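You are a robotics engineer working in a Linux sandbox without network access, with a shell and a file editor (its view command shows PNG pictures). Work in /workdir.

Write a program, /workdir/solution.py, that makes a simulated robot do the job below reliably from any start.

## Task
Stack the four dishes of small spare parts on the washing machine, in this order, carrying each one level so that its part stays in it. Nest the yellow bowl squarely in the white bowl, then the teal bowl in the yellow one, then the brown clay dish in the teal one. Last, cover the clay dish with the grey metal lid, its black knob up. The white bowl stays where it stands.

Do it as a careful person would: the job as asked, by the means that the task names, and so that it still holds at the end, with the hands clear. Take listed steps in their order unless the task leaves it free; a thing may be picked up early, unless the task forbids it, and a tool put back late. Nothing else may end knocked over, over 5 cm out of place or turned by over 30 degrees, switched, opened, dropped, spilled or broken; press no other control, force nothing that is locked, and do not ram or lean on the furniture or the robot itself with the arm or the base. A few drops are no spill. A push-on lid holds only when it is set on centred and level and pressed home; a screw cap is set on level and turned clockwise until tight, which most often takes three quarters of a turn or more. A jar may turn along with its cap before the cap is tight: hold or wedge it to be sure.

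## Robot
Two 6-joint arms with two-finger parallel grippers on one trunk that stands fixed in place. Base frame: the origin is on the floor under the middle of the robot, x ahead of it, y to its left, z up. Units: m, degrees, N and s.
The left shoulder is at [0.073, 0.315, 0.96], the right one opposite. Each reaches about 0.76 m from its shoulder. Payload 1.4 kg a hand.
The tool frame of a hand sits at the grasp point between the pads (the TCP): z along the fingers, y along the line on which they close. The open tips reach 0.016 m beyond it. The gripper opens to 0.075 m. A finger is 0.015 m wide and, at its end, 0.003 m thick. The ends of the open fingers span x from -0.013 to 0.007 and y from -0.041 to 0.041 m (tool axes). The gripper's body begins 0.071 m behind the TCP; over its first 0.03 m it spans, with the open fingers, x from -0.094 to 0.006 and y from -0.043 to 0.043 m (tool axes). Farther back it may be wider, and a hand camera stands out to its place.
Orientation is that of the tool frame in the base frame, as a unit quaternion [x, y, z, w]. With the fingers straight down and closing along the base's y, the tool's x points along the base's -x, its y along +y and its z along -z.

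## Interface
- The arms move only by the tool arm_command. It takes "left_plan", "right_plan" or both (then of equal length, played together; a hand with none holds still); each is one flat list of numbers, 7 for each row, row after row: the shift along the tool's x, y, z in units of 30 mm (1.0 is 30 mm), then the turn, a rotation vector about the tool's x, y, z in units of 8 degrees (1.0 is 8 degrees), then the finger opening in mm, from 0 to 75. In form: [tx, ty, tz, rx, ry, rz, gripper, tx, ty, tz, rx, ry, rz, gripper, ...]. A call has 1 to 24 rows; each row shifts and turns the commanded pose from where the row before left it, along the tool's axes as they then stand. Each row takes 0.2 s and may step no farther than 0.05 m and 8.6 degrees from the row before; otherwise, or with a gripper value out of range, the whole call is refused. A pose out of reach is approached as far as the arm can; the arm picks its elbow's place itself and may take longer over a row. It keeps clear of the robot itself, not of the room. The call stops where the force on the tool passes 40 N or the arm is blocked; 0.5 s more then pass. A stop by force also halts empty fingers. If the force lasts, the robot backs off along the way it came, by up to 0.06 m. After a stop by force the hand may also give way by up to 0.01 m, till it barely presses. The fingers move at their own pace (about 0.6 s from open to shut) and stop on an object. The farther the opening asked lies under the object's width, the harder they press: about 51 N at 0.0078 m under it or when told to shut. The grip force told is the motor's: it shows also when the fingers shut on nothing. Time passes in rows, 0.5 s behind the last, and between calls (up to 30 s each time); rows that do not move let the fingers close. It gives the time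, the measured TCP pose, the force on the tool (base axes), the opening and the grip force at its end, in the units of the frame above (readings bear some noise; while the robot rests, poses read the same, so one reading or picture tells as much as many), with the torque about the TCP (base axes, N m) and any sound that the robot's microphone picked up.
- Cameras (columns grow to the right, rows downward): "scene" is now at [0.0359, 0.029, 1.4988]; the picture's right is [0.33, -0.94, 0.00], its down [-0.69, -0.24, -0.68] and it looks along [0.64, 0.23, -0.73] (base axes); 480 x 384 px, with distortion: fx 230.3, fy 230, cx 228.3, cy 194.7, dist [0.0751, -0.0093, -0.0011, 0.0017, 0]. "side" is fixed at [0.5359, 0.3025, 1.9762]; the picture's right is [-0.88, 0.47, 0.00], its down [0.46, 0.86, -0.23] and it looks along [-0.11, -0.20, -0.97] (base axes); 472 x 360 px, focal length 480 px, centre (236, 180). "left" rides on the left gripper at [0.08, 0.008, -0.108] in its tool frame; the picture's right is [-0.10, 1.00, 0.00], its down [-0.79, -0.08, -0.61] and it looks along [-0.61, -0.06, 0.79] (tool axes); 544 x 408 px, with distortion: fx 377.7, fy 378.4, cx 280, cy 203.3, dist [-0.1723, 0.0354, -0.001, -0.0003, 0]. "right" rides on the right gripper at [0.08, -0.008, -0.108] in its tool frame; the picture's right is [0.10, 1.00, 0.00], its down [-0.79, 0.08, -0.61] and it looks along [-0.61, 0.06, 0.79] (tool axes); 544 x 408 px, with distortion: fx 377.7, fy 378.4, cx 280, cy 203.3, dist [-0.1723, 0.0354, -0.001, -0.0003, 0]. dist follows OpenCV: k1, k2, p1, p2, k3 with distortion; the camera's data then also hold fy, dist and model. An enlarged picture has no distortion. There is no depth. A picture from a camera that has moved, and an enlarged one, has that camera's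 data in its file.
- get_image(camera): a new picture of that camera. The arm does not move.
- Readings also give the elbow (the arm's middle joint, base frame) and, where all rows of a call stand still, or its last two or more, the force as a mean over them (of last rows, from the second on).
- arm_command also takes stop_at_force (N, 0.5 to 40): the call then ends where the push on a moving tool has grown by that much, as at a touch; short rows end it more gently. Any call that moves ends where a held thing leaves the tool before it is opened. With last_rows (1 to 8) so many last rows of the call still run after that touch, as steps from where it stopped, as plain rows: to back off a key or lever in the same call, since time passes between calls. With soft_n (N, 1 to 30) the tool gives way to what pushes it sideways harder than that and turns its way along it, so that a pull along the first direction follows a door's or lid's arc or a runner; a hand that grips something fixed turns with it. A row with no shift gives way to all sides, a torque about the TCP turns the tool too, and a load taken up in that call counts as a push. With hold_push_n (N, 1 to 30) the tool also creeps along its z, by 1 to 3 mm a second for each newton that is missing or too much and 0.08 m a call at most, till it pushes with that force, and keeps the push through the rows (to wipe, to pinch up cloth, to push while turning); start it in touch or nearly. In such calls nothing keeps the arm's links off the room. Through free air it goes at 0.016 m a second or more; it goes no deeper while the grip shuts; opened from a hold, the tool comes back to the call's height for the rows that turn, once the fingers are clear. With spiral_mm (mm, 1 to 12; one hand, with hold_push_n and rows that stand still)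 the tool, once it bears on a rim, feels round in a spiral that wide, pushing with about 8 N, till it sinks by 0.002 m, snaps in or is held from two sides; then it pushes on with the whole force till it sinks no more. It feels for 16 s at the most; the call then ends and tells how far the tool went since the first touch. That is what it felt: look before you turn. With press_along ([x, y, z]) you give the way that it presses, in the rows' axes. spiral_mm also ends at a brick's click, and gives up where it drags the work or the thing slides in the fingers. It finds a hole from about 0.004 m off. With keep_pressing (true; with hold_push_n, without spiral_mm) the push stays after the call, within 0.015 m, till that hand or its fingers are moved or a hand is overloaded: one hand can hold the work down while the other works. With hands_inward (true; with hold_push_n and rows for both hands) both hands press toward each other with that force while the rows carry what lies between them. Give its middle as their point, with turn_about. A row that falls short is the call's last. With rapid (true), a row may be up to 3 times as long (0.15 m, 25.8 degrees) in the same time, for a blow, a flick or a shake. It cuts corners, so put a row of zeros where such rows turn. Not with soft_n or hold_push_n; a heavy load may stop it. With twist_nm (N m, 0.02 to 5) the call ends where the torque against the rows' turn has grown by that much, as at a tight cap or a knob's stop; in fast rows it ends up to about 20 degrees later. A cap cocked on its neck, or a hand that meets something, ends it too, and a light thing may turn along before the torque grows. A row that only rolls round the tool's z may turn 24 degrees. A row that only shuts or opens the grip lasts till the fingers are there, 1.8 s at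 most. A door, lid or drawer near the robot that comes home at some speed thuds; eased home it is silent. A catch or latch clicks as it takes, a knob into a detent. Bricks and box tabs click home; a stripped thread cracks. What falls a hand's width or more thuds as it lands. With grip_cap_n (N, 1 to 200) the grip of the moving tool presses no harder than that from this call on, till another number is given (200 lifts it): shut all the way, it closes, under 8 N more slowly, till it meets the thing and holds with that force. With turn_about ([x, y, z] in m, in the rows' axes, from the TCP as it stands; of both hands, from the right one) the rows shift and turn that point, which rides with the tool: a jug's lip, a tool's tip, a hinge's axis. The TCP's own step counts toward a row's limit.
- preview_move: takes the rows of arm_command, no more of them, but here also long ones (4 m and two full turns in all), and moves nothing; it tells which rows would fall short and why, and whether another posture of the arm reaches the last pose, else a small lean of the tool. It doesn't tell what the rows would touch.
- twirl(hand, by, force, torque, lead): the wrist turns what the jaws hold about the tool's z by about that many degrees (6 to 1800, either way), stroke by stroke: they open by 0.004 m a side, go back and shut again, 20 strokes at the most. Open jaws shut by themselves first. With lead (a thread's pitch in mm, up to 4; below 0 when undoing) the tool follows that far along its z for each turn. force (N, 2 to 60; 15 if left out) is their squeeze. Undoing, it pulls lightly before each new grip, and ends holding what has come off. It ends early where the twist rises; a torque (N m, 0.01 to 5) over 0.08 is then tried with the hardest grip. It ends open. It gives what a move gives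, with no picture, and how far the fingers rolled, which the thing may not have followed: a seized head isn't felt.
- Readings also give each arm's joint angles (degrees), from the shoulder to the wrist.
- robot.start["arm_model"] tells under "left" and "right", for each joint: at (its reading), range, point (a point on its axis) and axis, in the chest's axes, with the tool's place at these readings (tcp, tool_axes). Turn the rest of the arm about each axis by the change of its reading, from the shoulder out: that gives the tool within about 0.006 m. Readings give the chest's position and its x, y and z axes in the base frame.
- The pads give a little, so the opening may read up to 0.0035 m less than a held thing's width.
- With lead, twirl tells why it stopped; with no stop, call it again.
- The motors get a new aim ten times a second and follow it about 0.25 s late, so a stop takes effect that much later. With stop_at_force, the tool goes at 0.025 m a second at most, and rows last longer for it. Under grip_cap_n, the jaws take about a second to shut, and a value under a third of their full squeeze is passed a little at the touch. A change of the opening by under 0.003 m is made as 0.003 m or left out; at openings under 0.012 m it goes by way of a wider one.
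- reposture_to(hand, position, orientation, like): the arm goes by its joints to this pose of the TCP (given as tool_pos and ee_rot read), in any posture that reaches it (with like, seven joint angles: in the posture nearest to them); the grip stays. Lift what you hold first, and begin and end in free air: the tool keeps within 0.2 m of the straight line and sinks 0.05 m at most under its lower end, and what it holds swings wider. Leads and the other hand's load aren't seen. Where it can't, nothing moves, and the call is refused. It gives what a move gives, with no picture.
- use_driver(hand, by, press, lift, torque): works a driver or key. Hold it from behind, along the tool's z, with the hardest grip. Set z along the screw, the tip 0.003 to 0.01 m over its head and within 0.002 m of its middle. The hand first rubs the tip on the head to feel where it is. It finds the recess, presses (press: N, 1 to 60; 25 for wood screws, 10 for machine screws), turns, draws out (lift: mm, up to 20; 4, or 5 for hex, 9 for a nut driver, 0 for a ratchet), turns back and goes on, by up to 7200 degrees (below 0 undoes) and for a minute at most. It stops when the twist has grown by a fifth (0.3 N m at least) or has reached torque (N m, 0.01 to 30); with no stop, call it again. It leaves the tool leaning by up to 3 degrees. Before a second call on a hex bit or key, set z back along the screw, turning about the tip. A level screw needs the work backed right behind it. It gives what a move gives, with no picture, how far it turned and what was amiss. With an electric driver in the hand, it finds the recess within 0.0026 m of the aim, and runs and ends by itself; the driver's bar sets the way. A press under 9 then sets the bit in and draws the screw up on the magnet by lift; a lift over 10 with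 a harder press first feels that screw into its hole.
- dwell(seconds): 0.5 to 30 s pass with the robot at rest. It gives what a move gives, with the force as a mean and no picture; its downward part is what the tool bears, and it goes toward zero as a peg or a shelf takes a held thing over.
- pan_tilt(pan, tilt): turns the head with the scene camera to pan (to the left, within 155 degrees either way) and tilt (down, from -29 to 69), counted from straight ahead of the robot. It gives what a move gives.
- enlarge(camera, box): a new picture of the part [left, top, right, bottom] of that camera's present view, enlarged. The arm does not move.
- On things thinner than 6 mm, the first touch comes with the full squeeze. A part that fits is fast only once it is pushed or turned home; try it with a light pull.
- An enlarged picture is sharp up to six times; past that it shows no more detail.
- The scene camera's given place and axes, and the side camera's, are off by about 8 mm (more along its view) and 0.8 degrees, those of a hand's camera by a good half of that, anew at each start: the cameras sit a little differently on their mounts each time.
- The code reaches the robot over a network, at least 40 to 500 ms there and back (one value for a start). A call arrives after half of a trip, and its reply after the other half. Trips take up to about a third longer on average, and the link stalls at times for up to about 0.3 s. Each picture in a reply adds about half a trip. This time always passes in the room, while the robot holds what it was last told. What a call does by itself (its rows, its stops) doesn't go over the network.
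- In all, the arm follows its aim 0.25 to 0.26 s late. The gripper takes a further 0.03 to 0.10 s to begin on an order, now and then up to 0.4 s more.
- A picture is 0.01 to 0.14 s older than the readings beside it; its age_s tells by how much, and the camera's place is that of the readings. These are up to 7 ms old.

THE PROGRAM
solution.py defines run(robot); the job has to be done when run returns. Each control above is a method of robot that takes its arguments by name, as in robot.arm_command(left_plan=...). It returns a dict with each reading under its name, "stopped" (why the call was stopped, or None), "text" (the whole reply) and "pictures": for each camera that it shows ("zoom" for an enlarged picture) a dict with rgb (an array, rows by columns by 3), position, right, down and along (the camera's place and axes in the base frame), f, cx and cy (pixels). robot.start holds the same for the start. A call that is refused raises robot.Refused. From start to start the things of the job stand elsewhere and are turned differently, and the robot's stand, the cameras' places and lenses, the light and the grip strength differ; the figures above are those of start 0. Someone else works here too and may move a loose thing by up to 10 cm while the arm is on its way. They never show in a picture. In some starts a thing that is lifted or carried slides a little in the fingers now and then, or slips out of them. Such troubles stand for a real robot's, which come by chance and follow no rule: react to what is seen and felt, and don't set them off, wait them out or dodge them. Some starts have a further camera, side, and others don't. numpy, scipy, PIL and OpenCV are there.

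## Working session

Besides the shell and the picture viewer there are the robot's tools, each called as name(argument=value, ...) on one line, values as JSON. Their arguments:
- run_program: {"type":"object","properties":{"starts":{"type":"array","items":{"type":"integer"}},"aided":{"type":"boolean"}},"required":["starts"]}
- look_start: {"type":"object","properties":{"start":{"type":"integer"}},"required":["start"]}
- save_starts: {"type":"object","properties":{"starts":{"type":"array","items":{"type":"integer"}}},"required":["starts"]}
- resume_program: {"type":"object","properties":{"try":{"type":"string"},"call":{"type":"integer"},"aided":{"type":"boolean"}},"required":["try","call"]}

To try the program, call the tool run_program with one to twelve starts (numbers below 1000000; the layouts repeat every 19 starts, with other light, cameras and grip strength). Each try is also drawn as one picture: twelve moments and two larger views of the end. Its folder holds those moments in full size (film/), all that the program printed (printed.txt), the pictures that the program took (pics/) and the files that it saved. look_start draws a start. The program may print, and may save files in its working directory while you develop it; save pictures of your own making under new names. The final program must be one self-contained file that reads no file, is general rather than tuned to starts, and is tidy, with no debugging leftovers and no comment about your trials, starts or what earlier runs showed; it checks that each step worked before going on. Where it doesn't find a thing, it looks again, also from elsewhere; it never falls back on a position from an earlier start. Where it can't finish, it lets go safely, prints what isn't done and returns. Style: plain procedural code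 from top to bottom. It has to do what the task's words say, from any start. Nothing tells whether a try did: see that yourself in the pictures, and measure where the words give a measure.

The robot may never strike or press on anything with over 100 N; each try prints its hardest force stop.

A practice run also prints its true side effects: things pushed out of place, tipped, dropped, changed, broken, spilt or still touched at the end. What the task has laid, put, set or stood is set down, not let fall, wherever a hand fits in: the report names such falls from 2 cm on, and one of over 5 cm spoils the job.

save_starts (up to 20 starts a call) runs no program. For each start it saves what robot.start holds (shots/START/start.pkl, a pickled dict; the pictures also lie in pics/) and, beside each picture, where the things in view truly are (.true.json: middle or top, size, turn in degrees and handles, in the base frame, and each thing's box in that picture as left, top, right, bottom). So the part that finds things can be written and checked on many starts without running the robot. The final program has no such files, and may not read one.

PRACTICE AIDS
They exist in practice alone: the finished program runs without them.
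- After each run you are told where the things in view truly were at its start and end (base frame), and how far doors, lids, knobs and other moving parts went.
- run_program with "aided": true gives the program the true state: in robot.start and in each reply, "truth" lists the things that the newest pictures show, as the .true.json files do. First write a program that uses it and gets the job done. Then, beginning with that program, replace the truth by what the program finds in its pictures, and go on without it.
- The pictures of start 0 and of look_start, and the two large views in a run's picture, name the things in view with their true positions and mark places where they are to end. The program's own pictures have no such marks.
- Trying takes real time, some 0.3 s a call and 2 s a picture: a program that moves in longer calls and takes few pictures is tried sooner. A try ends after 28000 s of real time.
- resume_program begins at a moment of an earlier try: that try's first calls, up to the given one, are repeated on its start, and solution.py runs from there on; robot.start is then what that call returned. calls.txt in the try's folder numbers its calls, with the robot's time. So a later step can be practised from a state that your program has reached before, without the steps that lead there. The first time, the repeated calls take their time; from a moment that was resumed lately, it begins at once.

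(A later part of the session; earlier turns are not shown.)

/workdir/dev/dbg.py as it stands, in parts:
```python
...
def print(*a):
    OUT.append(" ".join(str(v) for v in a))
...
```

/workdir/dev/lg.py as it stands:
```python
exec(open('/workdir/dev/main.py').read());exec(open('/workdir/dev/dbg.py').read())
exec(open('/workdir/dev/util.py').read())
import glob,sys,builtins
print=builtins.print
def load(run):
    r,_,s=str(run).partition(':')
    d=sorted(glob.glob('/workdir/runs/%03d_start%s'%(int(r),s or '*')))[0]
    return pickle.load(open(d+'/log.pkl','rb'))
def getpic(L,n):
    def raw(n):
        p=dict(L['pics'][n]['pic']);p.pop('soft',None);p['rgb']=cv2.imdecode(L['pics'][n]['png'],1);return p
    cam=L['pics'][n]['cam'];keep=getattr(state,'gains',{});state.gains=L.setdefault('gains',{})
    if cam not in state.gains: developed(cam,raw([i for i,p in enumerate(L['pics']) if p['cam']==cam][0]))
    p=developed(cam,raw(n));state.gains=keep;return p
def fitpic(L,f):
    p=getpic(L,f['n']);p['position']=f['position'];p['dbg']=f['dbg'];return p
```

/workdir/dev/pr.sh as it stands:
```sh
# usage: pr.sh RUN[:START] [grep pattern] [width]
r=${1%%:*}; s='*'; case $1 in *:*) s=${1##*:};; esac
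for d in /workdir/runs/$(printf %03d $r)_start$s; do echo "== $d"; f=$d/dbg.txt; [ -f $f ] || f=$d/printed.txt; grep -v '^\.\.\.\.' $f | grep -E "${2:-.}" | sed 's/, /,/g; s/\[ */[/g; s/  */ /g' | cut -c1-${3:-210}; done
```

```bash
cd /workdir && cat > dev/grips3.py <<'E'
import pickle,glob,sys,numpy as np,collections,math
R=collections.defaultdict(list)
for d in sorted(sum([glob.glob('/workdir/runs/%03d_*'%int(r)) for r in sys.argv[1:]],[])):
    L=pickle.load(open(d+'/log.pkl','rb'));M=L['moves']
    for a,b,c in zip(M,M[1:],M[2:]):
        if a['width']>.04 and a['width']<.05 and b['width']<.02 and a['hand']==b['hand']:
            T=a['read'];n=min((n for n in ('yellow','teal','clay') if n in a['truth']),key=lambda n:np.linalg.norm(T[:3,3]-a['truth'][n]['centre']),default=None)
            if not n or n not in c['truth'] or a['truth'][n]['centre'][2]>.89: continue
            p,q=a['truth'][n],c['truth'][n];f=T[:3,2]*(1,1,0);f/=np.linalg.norm(f)
            rad=(T[:3,3]-p['centre'])*(1,1,0);rad-=f*(rad@f);rad/=np.linalg.norm(rad);side=np.sign(np.cross(f,rad)[2])
            mv=np.subtract(q['centre'],p['centre'])*1000
            part=dict(yellow="button", teal="washer", clay="reel")[n]
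            hop=np.linalg.norm((np.subtract(c['truth'][part]['centre'],q['centre'])-np.subtract(a['truth'][part]['centre'],p['centre']))[:2])*1000 if part in c['truth'] and part in a['truth'] else -1
            R[n].append((int(d.split('/')[-1][:3]),int(d.split('start')[1]),math.degrees(math.acos(-T[2,2])),mv@f,mv@rad,side*((q['yaw']-p['yaw']+180)%360-180),q['tilt'],b['width']*1000,c['width']*1000,hop))
for k,v in sorted(R.items()):
    print(k,'run start tilt fwd rad yaw tilt w5 w hop')
    print(' | '.join('%d:%d %.0f f%.0f r%.0f y%.0f t%.0f w%.1f h%.0f'%(*r[:7],*r[8:]) for r in sorted(v,key=lambda r:(r[0]>25,r[8]))))
E
python3 dev/grips3.py 25 26 28
```

```text
clay run start tilt fwd rad yaw tilt w5 w hop
25:49 58 f10 r2 y10 t0 w4.2 h2 | 25:54 50 f13 r4 y13 t1 w4.2 h6 | 25:56 40 f6 r2 y6 t1 w4.2 h1 | 25:57 42 f7 r4 y7 t1 w4.2 h6 | 25:50 42 f10 r2 y12 t0 w4.3 h1 | 25:51 36 f-0 r4 y0 t1 w4.3 h1 | 25:59 45 f12 r5 y16 t0 w4.3 h1 | 25:60 41 f6 r4 y7 t1 w4.3 h4 | 25:52 52 f10 r4 y16 t0 w4.4 h0 | 25:53 43 f4 r5 y5 t1 w4.4 h1 | 25:58 42 f5 r3 y3 t0 w5.9 h0 | 26:52 52 f8 r2 y7 t0 w4.2 h3 | 26:73 50 f10 r2 y13 t1 w4.2 h4 | 28:62 40 f-0 r2 y-1 t1 w4.2 h0 | 28:75 40 f6 r0 y6 t1 w4.2 h1 | 26:61 41 f9 r-1 y12 t0 w4.3 h1 | 26:68 58 f1 r1 y1 t0 w4.3 h1 | 28:61 42 f9 r-1 y11 t0 w4.3 h1 | 28:63 42 f4 r2 y5 t1 w4.3 h1 | 28:65 46 f8 r2 y13 t0 w4.3 h1 | 28:72 42 f5 r1 y5 t1 w4.3 h0 | 26:60 41 f8 r1 y8 t1 w4.4 h7 | 26:74 53 f8 r2 y8 t0 w4.4 h3 | 28:70 37 f0 r1 y-1 t1 w4.4 h1 | 28:69 42 f2 r0 y2 t0 w4.5 h0 | 26:55 53 f6 r4 y7 t1 w4.7 h2 | 26:71 53 f5 r4 y6 t0 w4.7 h1 | 26:49 54 f3 r2 y1 t2 w4.8 h0 | 28:64 43 f8 r3 y9 t3 w7.0 h5 | 26:66 58 f4 r3 y5 t0 w7.3 h1 | 28:67 51 f0 r0 y-1 t0 w7.5 h0 | 28:75 40 f1 r-1 y1 t0 w9.0 h-1 | 28:75 39 f0 r-1 y0 t0 w10.3 h-1 | 26:73 45 f1 r-0 y0 t0 w10.6 h1
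teal run start tilt fwd rad yaw tilt w5 w hop
25:51 43 f4 r3 y6 t2 w2.5 h6 | 25:59 62 f13 r2 y13 t2 w2.5 h20 | 25:56 45 f4 r4 y6 t1 w2.7 h7 | 25:56 46 f14 r4 y17 t2 w2.7 h5 | 25:49 61 f11 r4 y13 t2 w2.8 h6 | 25:53 47 f7 r-2 y6 t2 w3.5 h4 | 25:55 67 f13 r5 y12 t4 w4.3 h4 | 25:52 67 f14 r1 y10 t2 w5.0 h4 | 25:58 47 f5 r1 y5 t1 w5.3 h9 | 25:60 48 f7 r1 y7 t2 w5.9 h5 | 25:50 45 f8 r1 y7 t2 w6.0 h4 | 25:57 47 f16 r2 y13 t6 w6.0 h6 | 25:54 56 f10 r3 y9 t1 w6.3 h3 | 25:49 61 f11 r5 y11 t3 w9.0 h5 | 25:55 67 f3 r4 y3 t2 w10.9 h2 | 26:52 68 f7 r0 y11 t2 w2.4 h3 | 26:60 48 f-2 r1 y-1 t1 w2.5 h0 | 26:61 44 f8 r2 y7 t2 w2.5 h26 | 28:61 44 f7 r1 y7 t2 w2.5 h28 | 28:62 49 f8 r-1 y7 t2 w2.5 h23 | 28:63 41 f1 r1 y1 t1 w2.5 h0 | 28:75 45 f5 r-0 y5 t2 w2.5 h12 | 28:70 43 f7 r2 y6 t1 w2.6 h7 | 26:55 69 f5 r0 y5 t2 w3.4 h1 | 28:72 46 f5 r-1 y5 t4 w5.3 h13 | 26:49 61 f5 r-2 y4 t1 w6.0 h1 | 28:67 43 f4 r-2 y2 t1 w6.2 h1 | 28:69 50 f-2 r1 y-1 t1 w6.3 h0 | 28:65 50 f-2 r1 y-1 t3 w6.4 h2 | 26:71 67 f0 r-2 y-0 t1 w6.5 h0 | 26:68 62 f-8 r-9 y-10 t4 w6.7 h9 | 26:66 69 f6 r1 y5 t2 w7.0 h1 | 26:49 63 f7 r0 y6 t1 w7.2 h2 | 28:64 52 f-4 r1 y-4 t2 w7.4 h1 | 26:73 55 f-1 r2 y-2 t1 w7.6 h0 | 26:74 66 f-3 r2 y-3 t2 w8.8 h4
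yellow run start tilt fwd rad yaw tilt w5 w hop
25:49 49 f5 r5 y6 t2 w2.4 h10 | 25:50 42 f7 r2 y7 t2 w2.4 h11 | 25:52 41 f13 r2 y15 t3 w2.4 h10 | 25:54 44 f8 r3 y9 t2 w2.4 h7 | 25:57 42 f12 r3 y14 t2 w2.4 h7 | 25:51 37 f1 r2 y3 t1 w2.5 h1 | 25:55 43 f12 r6 y16 t2 w2.5 h16 | 25:58 41 f4 r3 y4 t2 w2.5 h4 | 25:59 39 f9 r3 y13 t2 w2.5 h12 | 25:60 41 f2 r4 y3 t2 w2.5 h4 | 25:60 41 f15 r5 y17 t2 w2.5 h20 | 25:56 40 f11 r4 y12 t3 w2.7 h10 | 25:53 37 f4 r3 y3 t0 w4.0 h1 | 26:49 48 f7 r-2 y6 t2 w2.4 h1 | 26:66 43 f9 r2 y9 t3 w2.4 h9 | 26:60 40 f3 r0 y3 t2 w2.5 h1 | 26:61 41 f7 r-1 y7 t2 w2.5 h13 | 28:61 41 f7 r-1 y7 t2 w2.5 h4 | 28:62 39 f3 r0 y3 t1 w2.5 h1 | 28:65 46 f7 r-1 y7 t2 w2.5 h14 | 28:69 42 f8 r-2 y7 t2 w2.5 h13 | 28:72 37 f-3 r-0 y-2 t2 w2.5 h1 | 26:68 49 f5 r1 y5 t2 w2.6 h6 | 28:67 46 f-7 r1 y-6 t2 w2.6 h4 | 28:70 37 f3 r0 y3 t1 w2.6 h1 | 26:73 40 f7 r-2 y6 t4 w3.4 h9 | 28:63 40 f6 r-2 y5 t4 w4.0 h5 | 26:52 42 f10 r1 y7 t4 w5.0 h20 | 26:71 42 f8 r-3 y6 t3 w5.2 h0 | 26:74 43 f9 r-4 y6 t4 w5.3 h6 | 28:75 40 f3 r-1 y2 t2 w5.5 h1 | 28:75 39 f-6 r-3 y-6 t1 w5.5 h29 | 28:64 42 f-0 r1 y0 t1 w5.9 h0 | 26:55 43 f3 r-3 y2 t3 w6.2 h0
```

```bash
cd /workdir && awk '$2>149 && $2<158' runs/028_start75/calls.txt; cat > dev/x30.py <<'E'
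import numpy as np
from scipy.spatial.transform import Rotation
def show(tag, r):
    t = {x["name"]: x for x in r.get("truth", [])}
    w = t.get("tap washer")
    b = [x for x in r.get("truth", []) if x["name"] == "plastic bowl" and x["centre"][1] < -0.03]
    c = b and b[0]
    print(tag, r["time_s"], r["right_grip_width"], r["right_finger_force"], c and (np.round(np.subtract(r["right_tool_pos"], c["centre"]) * 1000), c["centre"][2], c["tilt"], c["yaw"]), c and w and (np.round(np.subtract(w["centre"], c["centre"]) * 1000), w["tilt"]), r["stopped"])
def run(robot):
    r = robot.arm_command(right_plan=[0, 0, 0, 0, 0, 0, 0] * 3, grip_cap_n=CAP)
    show("still", r)
    R = Rotation.from_quat(r["right_ee_rot"]).as_matrix()
    d = R.T @ np.array([0, 0, 0.008]) / 0.03
    for k in range(12):
        r = robot.arm_command(right_plan=[*map(float, d), 0, 0, 0, 0])
        show("move", r)
        if r["stopped"]: break
E
(echo "CAP=15"; cat dev/x30.py) > solution.py
```

```text
116 149.5 s arm_command
117 150.5 s arm_command
118 151.8 s arm_command
119 152.8 s arm_command
120 152.9 s enlarge
121 156.8 s arm_command
122 157.8 s arm_command
123 157.8 s enlarge
```

resume_program(try="028_start75", call=120, aided=true)

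```text
start 75: the program ran to its end; ended at 164 s after 13 calls; force stops 0; side effects: washer tipped; fruit bowl is still touched; picture: runs/030_start75/film.png
truly, at the start (base frame, m): plastic bowl middle [0.45, 0.281, 0.883], turned 90.0 degrees; breakfast bowl top [0.51, 0.081, 0.855], turned 90.0 degrees; plastic bowl middle [0.63, -0.109, 0.883], turned 90.0 degrees; mill bowl top [0.45, 0.281, 0.855], turned 90.0 degrees; clay bowl middle [0.63, 0.261, 0.878], turned 90.0 degrees; fruit bowl top [0.63, -0.109, 0.855], turned 90.0 degrees; pot lid middle [0.435, -0.153, 0.873], turned -66.0 degrees; coat button middle [0.45, 0.281, 0.857], turned 90.0 degrees; washing machine start button middle [0.354, -0.225, 0.76], slid to -0.0 (shut 0.0, open 0.002); tumble dryer start button middle [0.334, 0.415, 0.76], slid to -0.0 (shut 0.0, open 0.002); clothes peg middle [0.433, 0.42, 0.855], turned 121.0 degrees; washing machine soap drawer middle [0.437, 0.216, 0.77], slid to 0.0 (shut 0.0, open 0.2); washing machine power button middle [0.354, -0.12, 0.76], slid to -0.0 (shut 0.0, open 0.002); clothes peg middle [0.456, 0.48, 0.855], turned 113.0 degrees; arm of a blue peg middle [0.465, 0.486, 0.855], turned to -0.0 degrees (shut 0.0, open 22.0); arm of a yellow peg middle [0.426, 0.519, 0.855], turned to -0.0 degrees (shut 0.0, open 22.0)
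truly, at the end (base frame, m): plastic bowl middle [0.51, 0.085, 0.897], turned 49.0 degrees; breakfast bowl top [0.507, 0.086, 0.855], turned 85.0 degrees; plastic bowl middle [0.633, -0.113, 1.01], turned 84.0 degrees; mill bowl top [0.512, 0.085, 0.869], turned 49.0 degrees; clay bowl middle [0.63, 0.261, 0.878], turned 90.0 degrees; fruit bowl top [0.634, -0.112, 0.982], turned 84.0 degrees; pot lid middle [0.435, -0.153, 0.873], turned -66.0 degrees; tap washer middle [0.651, -0.082, 0.989], turned -153.0 degrees; detergent pump middle [0.802, -0.17, 1.059], slid to -0.0 (shut 0.0, open 0.013); detergent bottle middle [0.82, -0.17, 0.937], turned -90.0 degrees; clothes peg middle [0.416, 0.524, 0.855], turned 53.0 degrees; arm of a yellow peg middle [0.426, 0.519, 0.855], turned to -0.0 degrees (shut 0.0, open 22.0); clothes peg middle [0.431, 0.585, 0.855], turned -164.0 degrees; arm of a pink peg middle [0.426, 0.595, 0.855], turned to -0.0 degrees (shut 0.0, open 22.0); clothes peg middle [0.456, 0.48, 0.855], turned 113.0 degrees; arm of a blue peg middle [0.465, 0.486, 0.855], turned to -0.0 degrees (shut 0.0, open 22.0)
truly, parts that move: washing machine start button slides from 0 (shut) to 2 (open) mm: -0 at the start, -0 to -0 on the way, -0 at the end; tumble dryer start button slides from 0 (shut) to 2 (open) mm: -0 at the start, -0 to -0 on the way, -0 at the end; washing machine soap drawer slides from 0 (shut) to 200 (open) mm: 0 at the start, 0 to 0 on the way, 0 at the end; washing machine power button slides from 0 (shut) to 2 (open) mm: -0 at the start, -0 to -0 on the way, -0 at the end; arm of a blue peg turns from 0 (shut) to 22 (open) degrees: -0 at the start, -0 to -0 on the way, -0 at the end; arm of a yellow peg turns from 0 (shut) to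 22 (open) degrees: -0 at the start, -0 to -0 on the way, -0 at the end; arm of a pink peg turns from 0 (shut) to 22 (open) degrees: -0 at the start, -0 to -0 on the way, -0 at the end; arm of a pink peg turns from 0 (shut) to 22 (open) degrees: -0 at the start, -0 to -0 on the way, -0 at the end
still 154.1 0.0025 15.5 (array([-28., -60.,  28.]), 0.897, 1, 84.0) (array([ 12.,   0., -27.]), 1) None
move 154.9 0.0025 15.8 (array([-28., -60.,  28.]), 0.904, 1, 84.0) (array([ 12.,  -1., -26.]), 1) None
move 155.7 0.0025 15.7 (array([-29., -60.,  28.]), 0.913, 1, 84.0) (array([ 12.,  -1., -26.]), 1) None
move 156.5 0.0025 16.0 (array([-29., -60.,  28.]), 0.92, 1, 84.0) (array([ 12.,  -1., -26.]), 1) None
move 157.4 0.0025 15.6 (array([-29., -60.,  27.]), 0.93, 1, 84.0) (array([ 12.,  -1., -26.]), 1) None
move 158.2 0.0025 16.0 (array([-29., -59.,  28.]), 0.938, 1, 84.0) (array([ 12.,   0., -26.]), 1) None
move 158.9 0.0025 16.1 (array([-29., -60.,  27.]), 0.95, 1, 84.0) (array([ 12.,  -1., -26.]), 1) None
move 160.3 0.0021 17.1 (array([-30., -58.,  28.]), 0.958, 2, 84.0) (array([ 17.,  31., -21.]), 157) None
move 161.1 0.0023 18.5 (array([-30., -59.,  29.]), 0.963, 1, 84.0) (array([ 17.,  30., -21.]), 157) None
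move 161.9 0.0023 18.0 (array([-29., -61.,  28.]), 0.978, 2, 84.0) (array([ 18.,  31., -21.]), 156) None
move 162.7 0.0023 17.9 (array([-30., -60.,  27.]), 0.988, 2, 84.0) (array([ 17.,  30., -22.]), 156) None
move 163.4 0.0023 18.0 (array([-31., -60.,  26.]), 1.003, 3, 84.0) (array([ 17.,  30., -21.]), 156) None
move 164.2 0.0023 19.1 (array([-29., -60.,  26.]), 1.01, 2, 84.0) (array([ 18.,  31., -21.]), 156) None
```

```bash
cd /workdir && (echo "CAP=7"; cat dev/x30.py) > solution.py
```

```text
(no output)
```

resume_program(try="028_start75", call=120, aided=true)

```text
start 75: the program ran to its end; ended at 161 s after 8 calls; force stops 0; side effects: none; picture: runs/031_start75/film.png
truly, at the start (base frame, m): plastic bowl middle [0.45, 0.281, 0.883], turned 90.0 degrees; breakfast bowl top [0.51, 0.081, 0.855], turned 90.0 degrees; plastic bowl middle [0.63, -0.109, 0.883], turned 90.0 degrees; mill bowl top [0.45, 0.281, 0.855], turned 90.0 degrees; clay bowl middle [0.63, 0.261, 0.878], turned 90.0 degrees; fruit bowl top [0.63, -0.109, 0.855], turned 90.0 degrees; pot lid middle [0.435, -0.153, 0.873], turned -66.0 degrees; coat button middle [0.45, 0.281, 0.857], turned 90.0 degrees; washing machine start button middle [0.354, -0.225, 0.76], slid to -0.0 (shut 0.0, open 0.002); tumble dryer start button middle [0.334, 0.415, 0.76], slid to -0.0 (shut 0.0, open 0.002); clothes peg middle [0.433, 0.42, 0.855], turned 121.0 degrees; washing machine soap drawer middle [0.437, 0.216, 0.77], slid to 0.0 (shut 0.0, open 0.2); washing machine power button middle [0.354, -0.12, 0.76], slid to -0.0 (shut 0.0, open 0.002); clothes peg middle [0.456, 0.48, 0.855], turned 113.0 degrees; arm of a blue peg middle [0.465, 0.486, 0.855], turned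 to -0.0 degrees (shut 0.0, open 22.0); arm of a yellow peg middle [0.426, 0.519, 0.855], turned to -0.0 degrees (shut 0.0, open 22.0)
truly, at the end (base frame, m): plastic bowl middle [0.51, 0.085, 0.897], turned 49.0 degrees; breakfast bowl top [0.507, 0.086, 0.855], turned 85.0 degrees; plastic bowl middle [0.641, -0.083, 0.883], turned 38.0 degrees; mill bowl top [0.512, 0.085, 0.869], turned 49.0 degrees; clay bowl middle [0.63, 0.261, 0.878], turned 90.0 degrees; fruit bowl top [0.641, -0.083, 0.855], turned 38.0 degrees; pot lid middle [0.435, -0.153, 0.873], turned -66.0 degrees; tap washer middle [0.638, -0.108, 0.857], turned 58.0 degrees; detergent pump middle [0.802, -0.17, 1.059], slid to -0.0 (shut 0.0, open 0.013); detergent bottle middle [0.82, -0.17, 0.937], turned -90.0 degrees; clothes peg middle [0.416, 0.524, 0.855], turned 53.0 degrees; arm of a yellow peg middle [0.426, 0.519, 0.855], turned to -0.0 degrees (shut 0.0, open 22.0); clothes peg middle [0.431, 0.585, 0.855], turned -164.0 degrees; arm of a pink peg middle [0.426, 0.595, 0.855], turned to -0.0 degrees (shut 0.0, open 22.0); clothes peg middle [0.456, 0.48, 0.855], turned 113.0 degrees; arm of a blue peg middle [0.465, 0.486, 0.855], turned to -0.0 degrees (shut 0.0, open 22.0)
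truly, parts that move: washing machine start button slides from 0 (shut) to 2 (open) mm: -0 at the start, -0 to -0 on the way, -0 at the end; tumble dryer start button slides from 0 (shut) to 2 (open) mm: -0 at the start, -0 to -0 on the way, -0 at the end; washing machine soap drawer slides from 0 (shut) to 200 (open) mm: 0 at the start, 0 to 0 on the way, 0 at the end; washing machine power button slides from 0 (shut) to 2 (open) mm: -0 at the start, -0 to -0 on the way, -0 at the end; arm of a blue peg turns from 0 (shut) to 22 (open) degrees: -0 at the start, -0 to -0 on the way, -0 at the end; arm of a yellow peg turns from 0 (shut) to 22 (open) degrees: -0 at the start, -0 to -0 on the way, -0 at the end; detergent pump slides from 0 (shut) to 13 (open) mm: -0 at the start, -0 to -0 on the way, -0 at the end; arm of a pink peg turns from 0 (shut) to 22 (open) degrees: -0 at the start, -0 to -0 on the way, -0 at the end
still 154.1 0.0027 6.7 (array([-29., -60.,  28.]), 0.901, 1, 84.0) (array([ 12.,  -1., -26.]), 1) None
move 154.9 0.0027 7.0 (array([-29., -60.,  27.]), 0.907, 1, 84.0) (array([ 12.,   0., -27.]), 1) None
move 155.7 0.0027 7.6 (array([-28., -60.,  28.]), 0.913, 1, 84.0) (array([ 12.,  -1., -26.]), 1) None
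move 156.5 0.0027 6.9 (array([-29., -59.,  28.]), 0.921, 1, 84.0) (array([ 12.,  -1., -26.]), 1) None
move 157.3 0.0027 7.1 (array([-29., -59.,  27.]), 0.932, 1, 84.0) (array([ 12.,   0., -26.]), 1) None
move 158.1 0.0027 7.1 (array([-29., -59.,  28.]), 0.939, 1, 84.0) (array([ 12.,   0., -26.]), 1) None
move 158.8 0.0027 6.6 (array([-29., -58.,  27.]), 0.948, 1, 84.0) (array([ 12.,   0., -27.]), 1) None
move 161.0 0.0 16.2 (array([-34., -88., 103.]), 0.883, 0, 38.0) (array([ -3., -25., -26.]), 0) stopped in row 1 (right hand): the held thing left the tool; the commanded pose is now the measured one
```

```bash
cd /workdir && (echo "CAP=45"; cat dev/x30.py) > solution.py
```

```text
(no output)
```

resume_program(try="028_start75", call=120, aided=true)

```text
start 75: the program ran to its end; ended at 164 s after 13 calls; force stops 0; side effects: fruit bowl is still touched; picture: runs/032_start75/film.png
truly, at the start (base frame, m): plastic bowl middle [0.45, 0.281, 0.883], turned 90.0 degrees; breakfast bowl top [0.51, 0.081, 0.855], turned 90.0 degrees; plastic bowl middle [0.63, -0.109, 0.883], turned 90.0 degrees; mill bowl top [0.45, 0.281, 0.855], turned 90.0 degrees; clay bowl middle [0.63, 0.261, 0.878], turned 90.0 degrees; fruit bowl top [0.63, -0.109, 0.855], turned 90.0 degrees; pot lid middle [0.435, -0.153, 0.873], turned -66.0 degrees; coat button middle [0.45, 0.281, 0.857], turned 90.0 degrees; washing machine start button middle [0.354, -0.225, 0.76], slid to -0.0 (shut 0.0, open 0.002); tumble dryer start button middle [0.334, 0.415, 0.76], slid to -0.0 (shut 0.0, open 0.002); clothes peg middle [0.433, 0.42, 0.855], turned 121.0 degrees; washing machine soap drawer middle [0.437, 0.216, 0.77], slid to 0.0 (shut 0.0, open 0.2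); washing machine power button middle [0.354, -0.12, 0.76], slid to -0.0 (shut 0.0, open 0.002); clothes peg middle [0.456, 0.48, 0.855], turned 113.0 degrees; arm of a blue peg middle [0.465, 0.486, 0.855], turned to -0.0 degrees (shut 0.0, open 22.0); arm of a yellow peg middle [0.426, 0.519, 0.855], turned to -0.0 degrees (shut 0.0, open 22.0)
truly, at the end (base frame, m): plastic bowl middle [0.51, 0.085, 0.897], turned 49.0 degrees; breakfast bowl top [0.507, 0.086, 0.855], turned 85.0 degrees; plastic bowl middle [0.635, -0.112, 1.011], turned 84.0 degrees; mill bowl top [0.512, 0.085, 0.869], turned 49.0 degrees; clay bowl middle [0.63, 0.261, 0.878], turned 90.0 degrees; fruit bowl top [0.636, -0.111, 0.983], turned 84.0 degrees; pot lid middle [0.435, -0.153, 0.873], turned -66.0 degrees; tap washer middle [0.655, -0.077, 0.992], turned 83.0 degrees; detergent pump middle [0.802, -0.17, 1.059], slid to -0.0 (shut 0.0, open 0.013); detergent bottle middle [0.82, -0.17, 0.937], turned -90.0 degrees; clothes peg middle [0.416, 0.524, 0.855], turned 53.0 degrees; arm of a yellow peg middle [0.426, 0.519, 0.855], turned to -0.0 degrees (shut 0.0, open 22.0); clothes peg middle [0.431, 0.585, 0.855], turned -164.0 degrees; arm of a pink peg middle [0.426, 0.595, 0.855], turned to -0.0 degrees (shut 0.0, open 22.0); clothes peg middle [0.456, 0.48, 0.855], turned 113.0 degrees; arm of a blue peg middle [0.465, 0.486, 0.855], turned to -0.0 degrees (shut 0.0, open 22.0)
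truly, parts that move: washing machine start button slides from 0 (shut) to 2 (open) mm: -0 at the start, -0 to -0 on the way, -0 at the end; tumble dryer start button slides from 0 (shut) to 2 (open) mm: -0 at the start, -0 to -0 on the way, -0 at the end; washing machine soap drawer slides from 0 (shut) to 200 (open) mm: 0 at the start, 0 to 0 on the way, 0 at the end; washing machine power button slides from 0 (shut) to 2 (open) mm: -0 at the start, -0 to -0 on the way, -0 at the end; arm of a blue peg turns from 0 (shut) to 22 (open) degrees: -0 at the start, -0 to -0 on the way, -0 at the end; arm of a yellow peg turns from 0 (shut) to 22 (open) degrees: -0 at the start, -0 to -0 on the way, -0 at the end; detergent pump slides from 0 (shut) to 13 (open) mm: -0 at the start, -0 to -0 on the way, -0 at the end; arm of a pink peg turns from 0 (shut) to 22 (open) degrees: -0 at the start, -0 to -0 on the way, -0 at the end
still 154.1 0.0019 56.0 (array([-29., -60.,  28.]), 0.901, 1, 84.0) (array([ 12.,  -1., -26.]), 1) None
move 154.9 0.0019 56.3 (array([-29., -60.,  27.]), 0.907, 1, 84.0) (array([ 12.,   0., -26.]), 1) None
move 155.7 0.0019 56.8 (array([-28., -60.,  28.]), 0.913, 1, 84.0) (array([ 12.,   0., -26.]), 1) None
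move 156.5 0.0019 56.1 (array([-29., -59.,  28.]), 0.921, 1, 84.0) (array([ 12.,   0., -26.]), 1) None
move 157.3 0.0019 56.3 (array([-29., -60.,  27.]), 0.932, 1, 84.0) (array([ 12.,  -1., -26.]), 1) None
move 158.1 0.0019 56.2 (array([-28., -60.,  28.]), 0.939, 1, 84.0) (array([ 12.,   0., -26.]), 1) None
move 158.8 0.0019 56.1 (array([-29., -59.,  27.]), 0.948, 1, 84.0) (array([ 12.,   0., -26.]), 1) None
move 159.8 0.0021 43.8 (array([-29., -58.,  28.]), 0.957, 2, 84.0) (array([25., 42., -9.]), 57) None
move 160.6 0.0021 43.7 (array([-30., -60.,  28.]), 0.969, 2, 84.0) (array([ 20.,  34., -20.]), 30) None
move 161.4 0.0021 43.5 (array([-30., -60.,  26.]), 0.983, 2, 84.0) (array([ 20.,  34., -20.]), 30) None
move 162.2 0.0021 44.0 (array([-30., -60.,  26.]), 0.993, 2, 84.0) (array([ 20.,  35., -20.]), 30) None
move 162.9 0.0021 43.4 (array([-30., -60.,  26.]), 1.005, 2, 84.0) (array([ 20.,  35., -20.]), 30) None
move 163.7 0.0021 43.7 (array([-30., -61.,  26.]), 1.011, 2, 84.0) (array([ 20.,  35., -20.]), 31) None
```

```bash
cd /workdir && sh dev/pr.sh 28:75 "." 170 | awk '/seated t 111.7/,/plan teal/' | head -12;  sh dev/pr.sh 28:75 "." 170 | awk '/beside t 157.8/,/way t 160/'; sh dev/pr.sh 28:64 "." 170 | awk '/plan clay/,/plan lid/' | grep -v "^ down" | tail -42
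```

```text
 seated t 111.7 w 0.0055 18.5 F [1.9,-2.4,-0.3] lag [-1. -0. 0.] | white [0.51,0.082,0.883] 0 88.0 | yellow [0.512,0.079,0.902] 2 52.0 | part [0. -3.] 2
 clear t 127.8 w 0.075 0.0 F [1.2,-0.6,-0.4] lag [2. 2. -3.] | white [0.507,0.086,0.883] -1 85.0 | yellow [0.51,0.085,0.897] 3 49.0
 fit 39 scene yellow d [-11.3 3. 2.8] tilt [-6.4 0.5] m 0.82 c 1 dbt 1.6 err [-6. -6. 8.]
 stands? yellow [-11.3 3. 2.8] [-6.4 0.5]
 fit 40 scene teal d [-0. 0. 0.] tilt [0. -0.] m 0.77 c 1 dbt 1.7 err [4. -3. 2.]
 fit 41 scene clay d [-0.1 -0. 0.2] tilt [-0.2 0.1] m 0.54 c 1 dbt 1.7 err [2. -3. 2.]
 fit 42 scene lid d [-0. -0. 0.] tilt [0. 1.1] m 0.86 c 1 dbt 1.1 err [0. -4. 9.]
snap begin teal call 104
plan teal right -130 -130 45 0.4
 beside t 157.8 w 0.0023 19.5 F [1.3,1.2,1.5] lag [-3. 0. -8.] | yellow [0.51,0.085,0.897] 3 49.0 | teal [0.634,-0.11,0.99] 2 84.0 | part [17. 10.] 178
 fit 49 scene yellow d [-1.9 -0.9 1.2] tilt [-7.1 -0.5] m 0.81 c 1 dbt 1.6 err [-7. -6. 9.]
 way t 160.6 w 0.0023 19.4 F [6.6,2.4,2.5] lag [-3. -3. -12.] | yellow [0.51,0.085,0.897] 3 49.0 | teal [0.594,-0.056,0.987] 0 90.0 | part [15. 12.] 180
 beside t 208.3 w 0.007 55.6 F [6.7,-0.9,-0.4] lag [-10. 2. -24.] | teal [0.567,0.101,0.932] 1 105.0 | clay [0.622,0.276,1.02] 2 91.0 | part [5. 0.] 2
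 fit 60 scene teal d [0.3 0.1 -0.8] tilt [-1.3 0.1] m 0.84 c 1 dbt 1.7 err [4. 6. -6.]
 way t 211.1 w 0.007 56.0 F [2.7,0.6,-3.0] lag [-10. 2. -24.] | teal [0.567,0.101,0.932] 1 105.0 | clay [0.604,0.225,1.017] 1 84.0 | part [5. 0.] 1
 way t 215.2 w 0.007 55.4 F [0.5,-0.3,-1.2] lag [-10. 4. -17.] | teal [0.567,0.101,0.932] 1 105.0 | clay [0.566,0.104,1.024] 1 70.0 | part [5. -1.] 1
 fit 61 scene clay d [1.3 1.9 -0.8] tilt [-0. 0.1] m 0.68 c 1 dbt 1.3 err [6. 7. -6.]
 over [1.4 3.4 6.4] 0.1
 fit 62 scene clay d [-0.6 -0.3 -0.1] tilt [0.3 -0.2] m 0.67 c 1 dbt 1.4 err [5. 6. -4.]
 over [-0.2 -1.2 -3.5] 0.4
 fit 62 scene teal d [-0.3 -0.3 0.8] tilt [-1.2 -0.2] m 0.35 c 1 dbt 1.7 err [4. 6. -5.]
snap over clay call 162
 fit 63 scene clay d [0.2 -1.3 -1.2] tilt [0.1 -0.2] m 0.63 c 1 dbt 1.4 err [6. 6. -5.]
 fit 64 scene clay d [-0.7 -0.3 0.4] tilt [-0. 0.2] m 0.63 c 1 dbt 1.4 err [5. 7. -5.]
 bear [-1.1 -0.4 21.7] [-0. 0.2] sunk 3.3 excess 0.0
 fit 65 scene clay d [0.2 0.6 0.3] tilt [-0.1 -0.1] m 0.62 c 1 dbt 1.4 err [6. 7. -5.]
 bear [-0.8 0.5 17.1] [-0.1 -0.1] sunk 4.7 excess 0.0
 fit 66 scene clay d [0.2 0.1 -0.2] tilt [-0.3 0.1] m 0.62 c 1 dbt 1.4 err [6. 6. -5.]
 bear [0.2 -0.1 14.6] [-0.3 0.1] sunk 2.4 excess 1.6
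 fit 67 scene clay d [-1. -0.8 0.5] tilt [-0. 0.] m 0.58 c 1 dbt 1.4 err [5. 6. -4.]
 bear [-1.4 -0.1 7.7] [-0. 0.] sunk 7.1 excess 0.0
 fit 68 scene clay d [-0.7 -0.3 0.6] tilt [-0.3 0.3] m 0.60 c 1 dbt 1.4 err [5. 6. -4.]
 bear [-0. -0.1 8.5] [-0.3 0.3] sunk -0.7 excess 4.7
 fit 69 scene clay d [-0.6 -0.4 1.1] tilt [0.1 -0. ] m 0.58 c 1 dbt 1.4 err [5. 6. -4.]
 bear [-1.4 1. 6.6] [0.1 -0. ] sunk 2.1 excess 6.6
 fit 70 scene clay d [-0.5 -0.7 1.2] tilt [0.1 -0. ] m 0.58 c 1 dbt 1.4 err [5. 6. -5.]
 bear [-1.1 1.1 5.1] [0.1 -0. ] sunk 1.5 excess 9.1
 fit 71 scene clay d [-1.6 -0.4 2. ] tilt [0.1 -0. ] m 0.63 c 1 dbt 1.6 err [4. 6. -4.]
 bear [-2. 0.8 4.2] [0.1 -0. ] sunk 1.4 excess 11.7
 fit 72 scene clay d [-1.6 -0.8 2.8] tilt [0.2 -0.1] m 0.63 c 1 dbt 1.6 err [4. 6. -4.]
 bear [-2.2 0.9 3.7] [0.2 -0.1] sunk 0.8 excess 14.9
 fit 73 scene clay d [-1.7 -0.8 2.8] tilt [0.2 -0.1] m 0.62 c 1 dbt 1.6 err [4. 6. -4.]
 bear [-2.3 0.9 3.7] [0.2 -0.1] sunk 0.1 excess 18.8
 fit 74 scene clay d [-1.5 -1.1 2.8] tilt [0.1 -0.1] m 0.63 c 1 dbt 1.6 err [4. 6. -4.]
 bear [-2. 0.9 3.2] [0.1 -0.1] sunk 0.4 excess 22.3
 fit 75 scene clay d [-1.6 -0.9 3. ] tilt [0.1 -0.1] m 0.63 c 1 dbt 1.6 err [4. 6. -4.]
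 bear [-2.1 0.9 3.1] [0.1 -0.1] sunk 0.2 excess 26.1
 seated t 238.9 w 0.0068 55.9 F [4.7,-1.2,3.7] lag [-0. -0. -1.] | teal [0.567,0.1,0.932] 4 104.0 | clay [0.563,0.102,0.967] 0 70.0 | part [5. -1.] 0
 clear t 256.1 w 0.0745 0.1 F [-1.4,-0.7,-2.4] lag [-0. -0. -2.] | teal [0.567,0.1,0.932] 4 104.0 | clay [0.563,0.102,0.967] 0 70.0
 fit 76 scene clay d [-3.3 0.7 3.3] tilt [0.1 -0.1] m 0.82 c 1 dbt 1.4 err [4. 6. -4.]
 stands? clay [-3.3 0.7 3.3] [0.1 -0.1]
 fit 77 scene lid d [0. -0. -0.] tilt [-0. -0.3] m 0.86 c 1 dbt 1.2 err [3. 8. -5.]
snap begin lid call 199
plan lid left 90 90 45 0.4
```

```bash
cd /workdir && cat dev/pp.py | head -40; python3 - <<'E'
import pickle
L=pickle.load(open('/workdir/runs/028_start75/log.pkl','rb'))
for i,f in enumerate(L['fits']):
    if f['n'] in (39,49): print(i,f['n'],f['name'],f['shift'],f['tip'],round(f['match'],2),(f['M'][:3,3]*1000).round(1),(f['M'][:2,2]*57.3).round(1))
E
```

```text
exec(open('/workdir/dev/lg.py').read())
cols=int(sys.argv[1]);w=int(sys.argv[2]);ims=[]
for a in sys.argv[3:]:
    if ':' in a: L=load(a)
    elif a[0]=='f':
        fs=[f for f in L['fits'] if f['n']==int(a[1:])]
        f=max(fs,key=lambda f:f['match']+.08*(f is fs[0]));ims.append(overlay(fitpic(L,f),w,'%d %s %.2f'%(f['n'],f['name'],f['match'])))
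    else:
        im=getpic(L,int(a))['rgb'][...,::-1];k=w/im.shape[1];im=cv2.resize(im,None,fx=k,fy=k,interpolation=cv2.INTER_AREA).copy();cv2.putText(im,a,(3,14),0,.5,(255,0,255),1);ims.append(im)
grid(ims,cols)
64 39 yellow 0.008 4 0.82 [507.8  79.  872. ] [-6.4  0.5]
65 39 yellow 0.024 8 0.84 [510.1  80.  869.3] [-5.8 -0.3]
82 49 yellow 0.004 2 0.81 [506.6  79.3 873.3] [-7.1 -0.5]
83 49 yellow 0.012 4 0.81 [506.4  79.2 873.5] [-7.  -0.5]
```

```bash
cd /workdir && python3 dev/pp.py 2 600 28:75 39 f39
```

```text
(no output)
```

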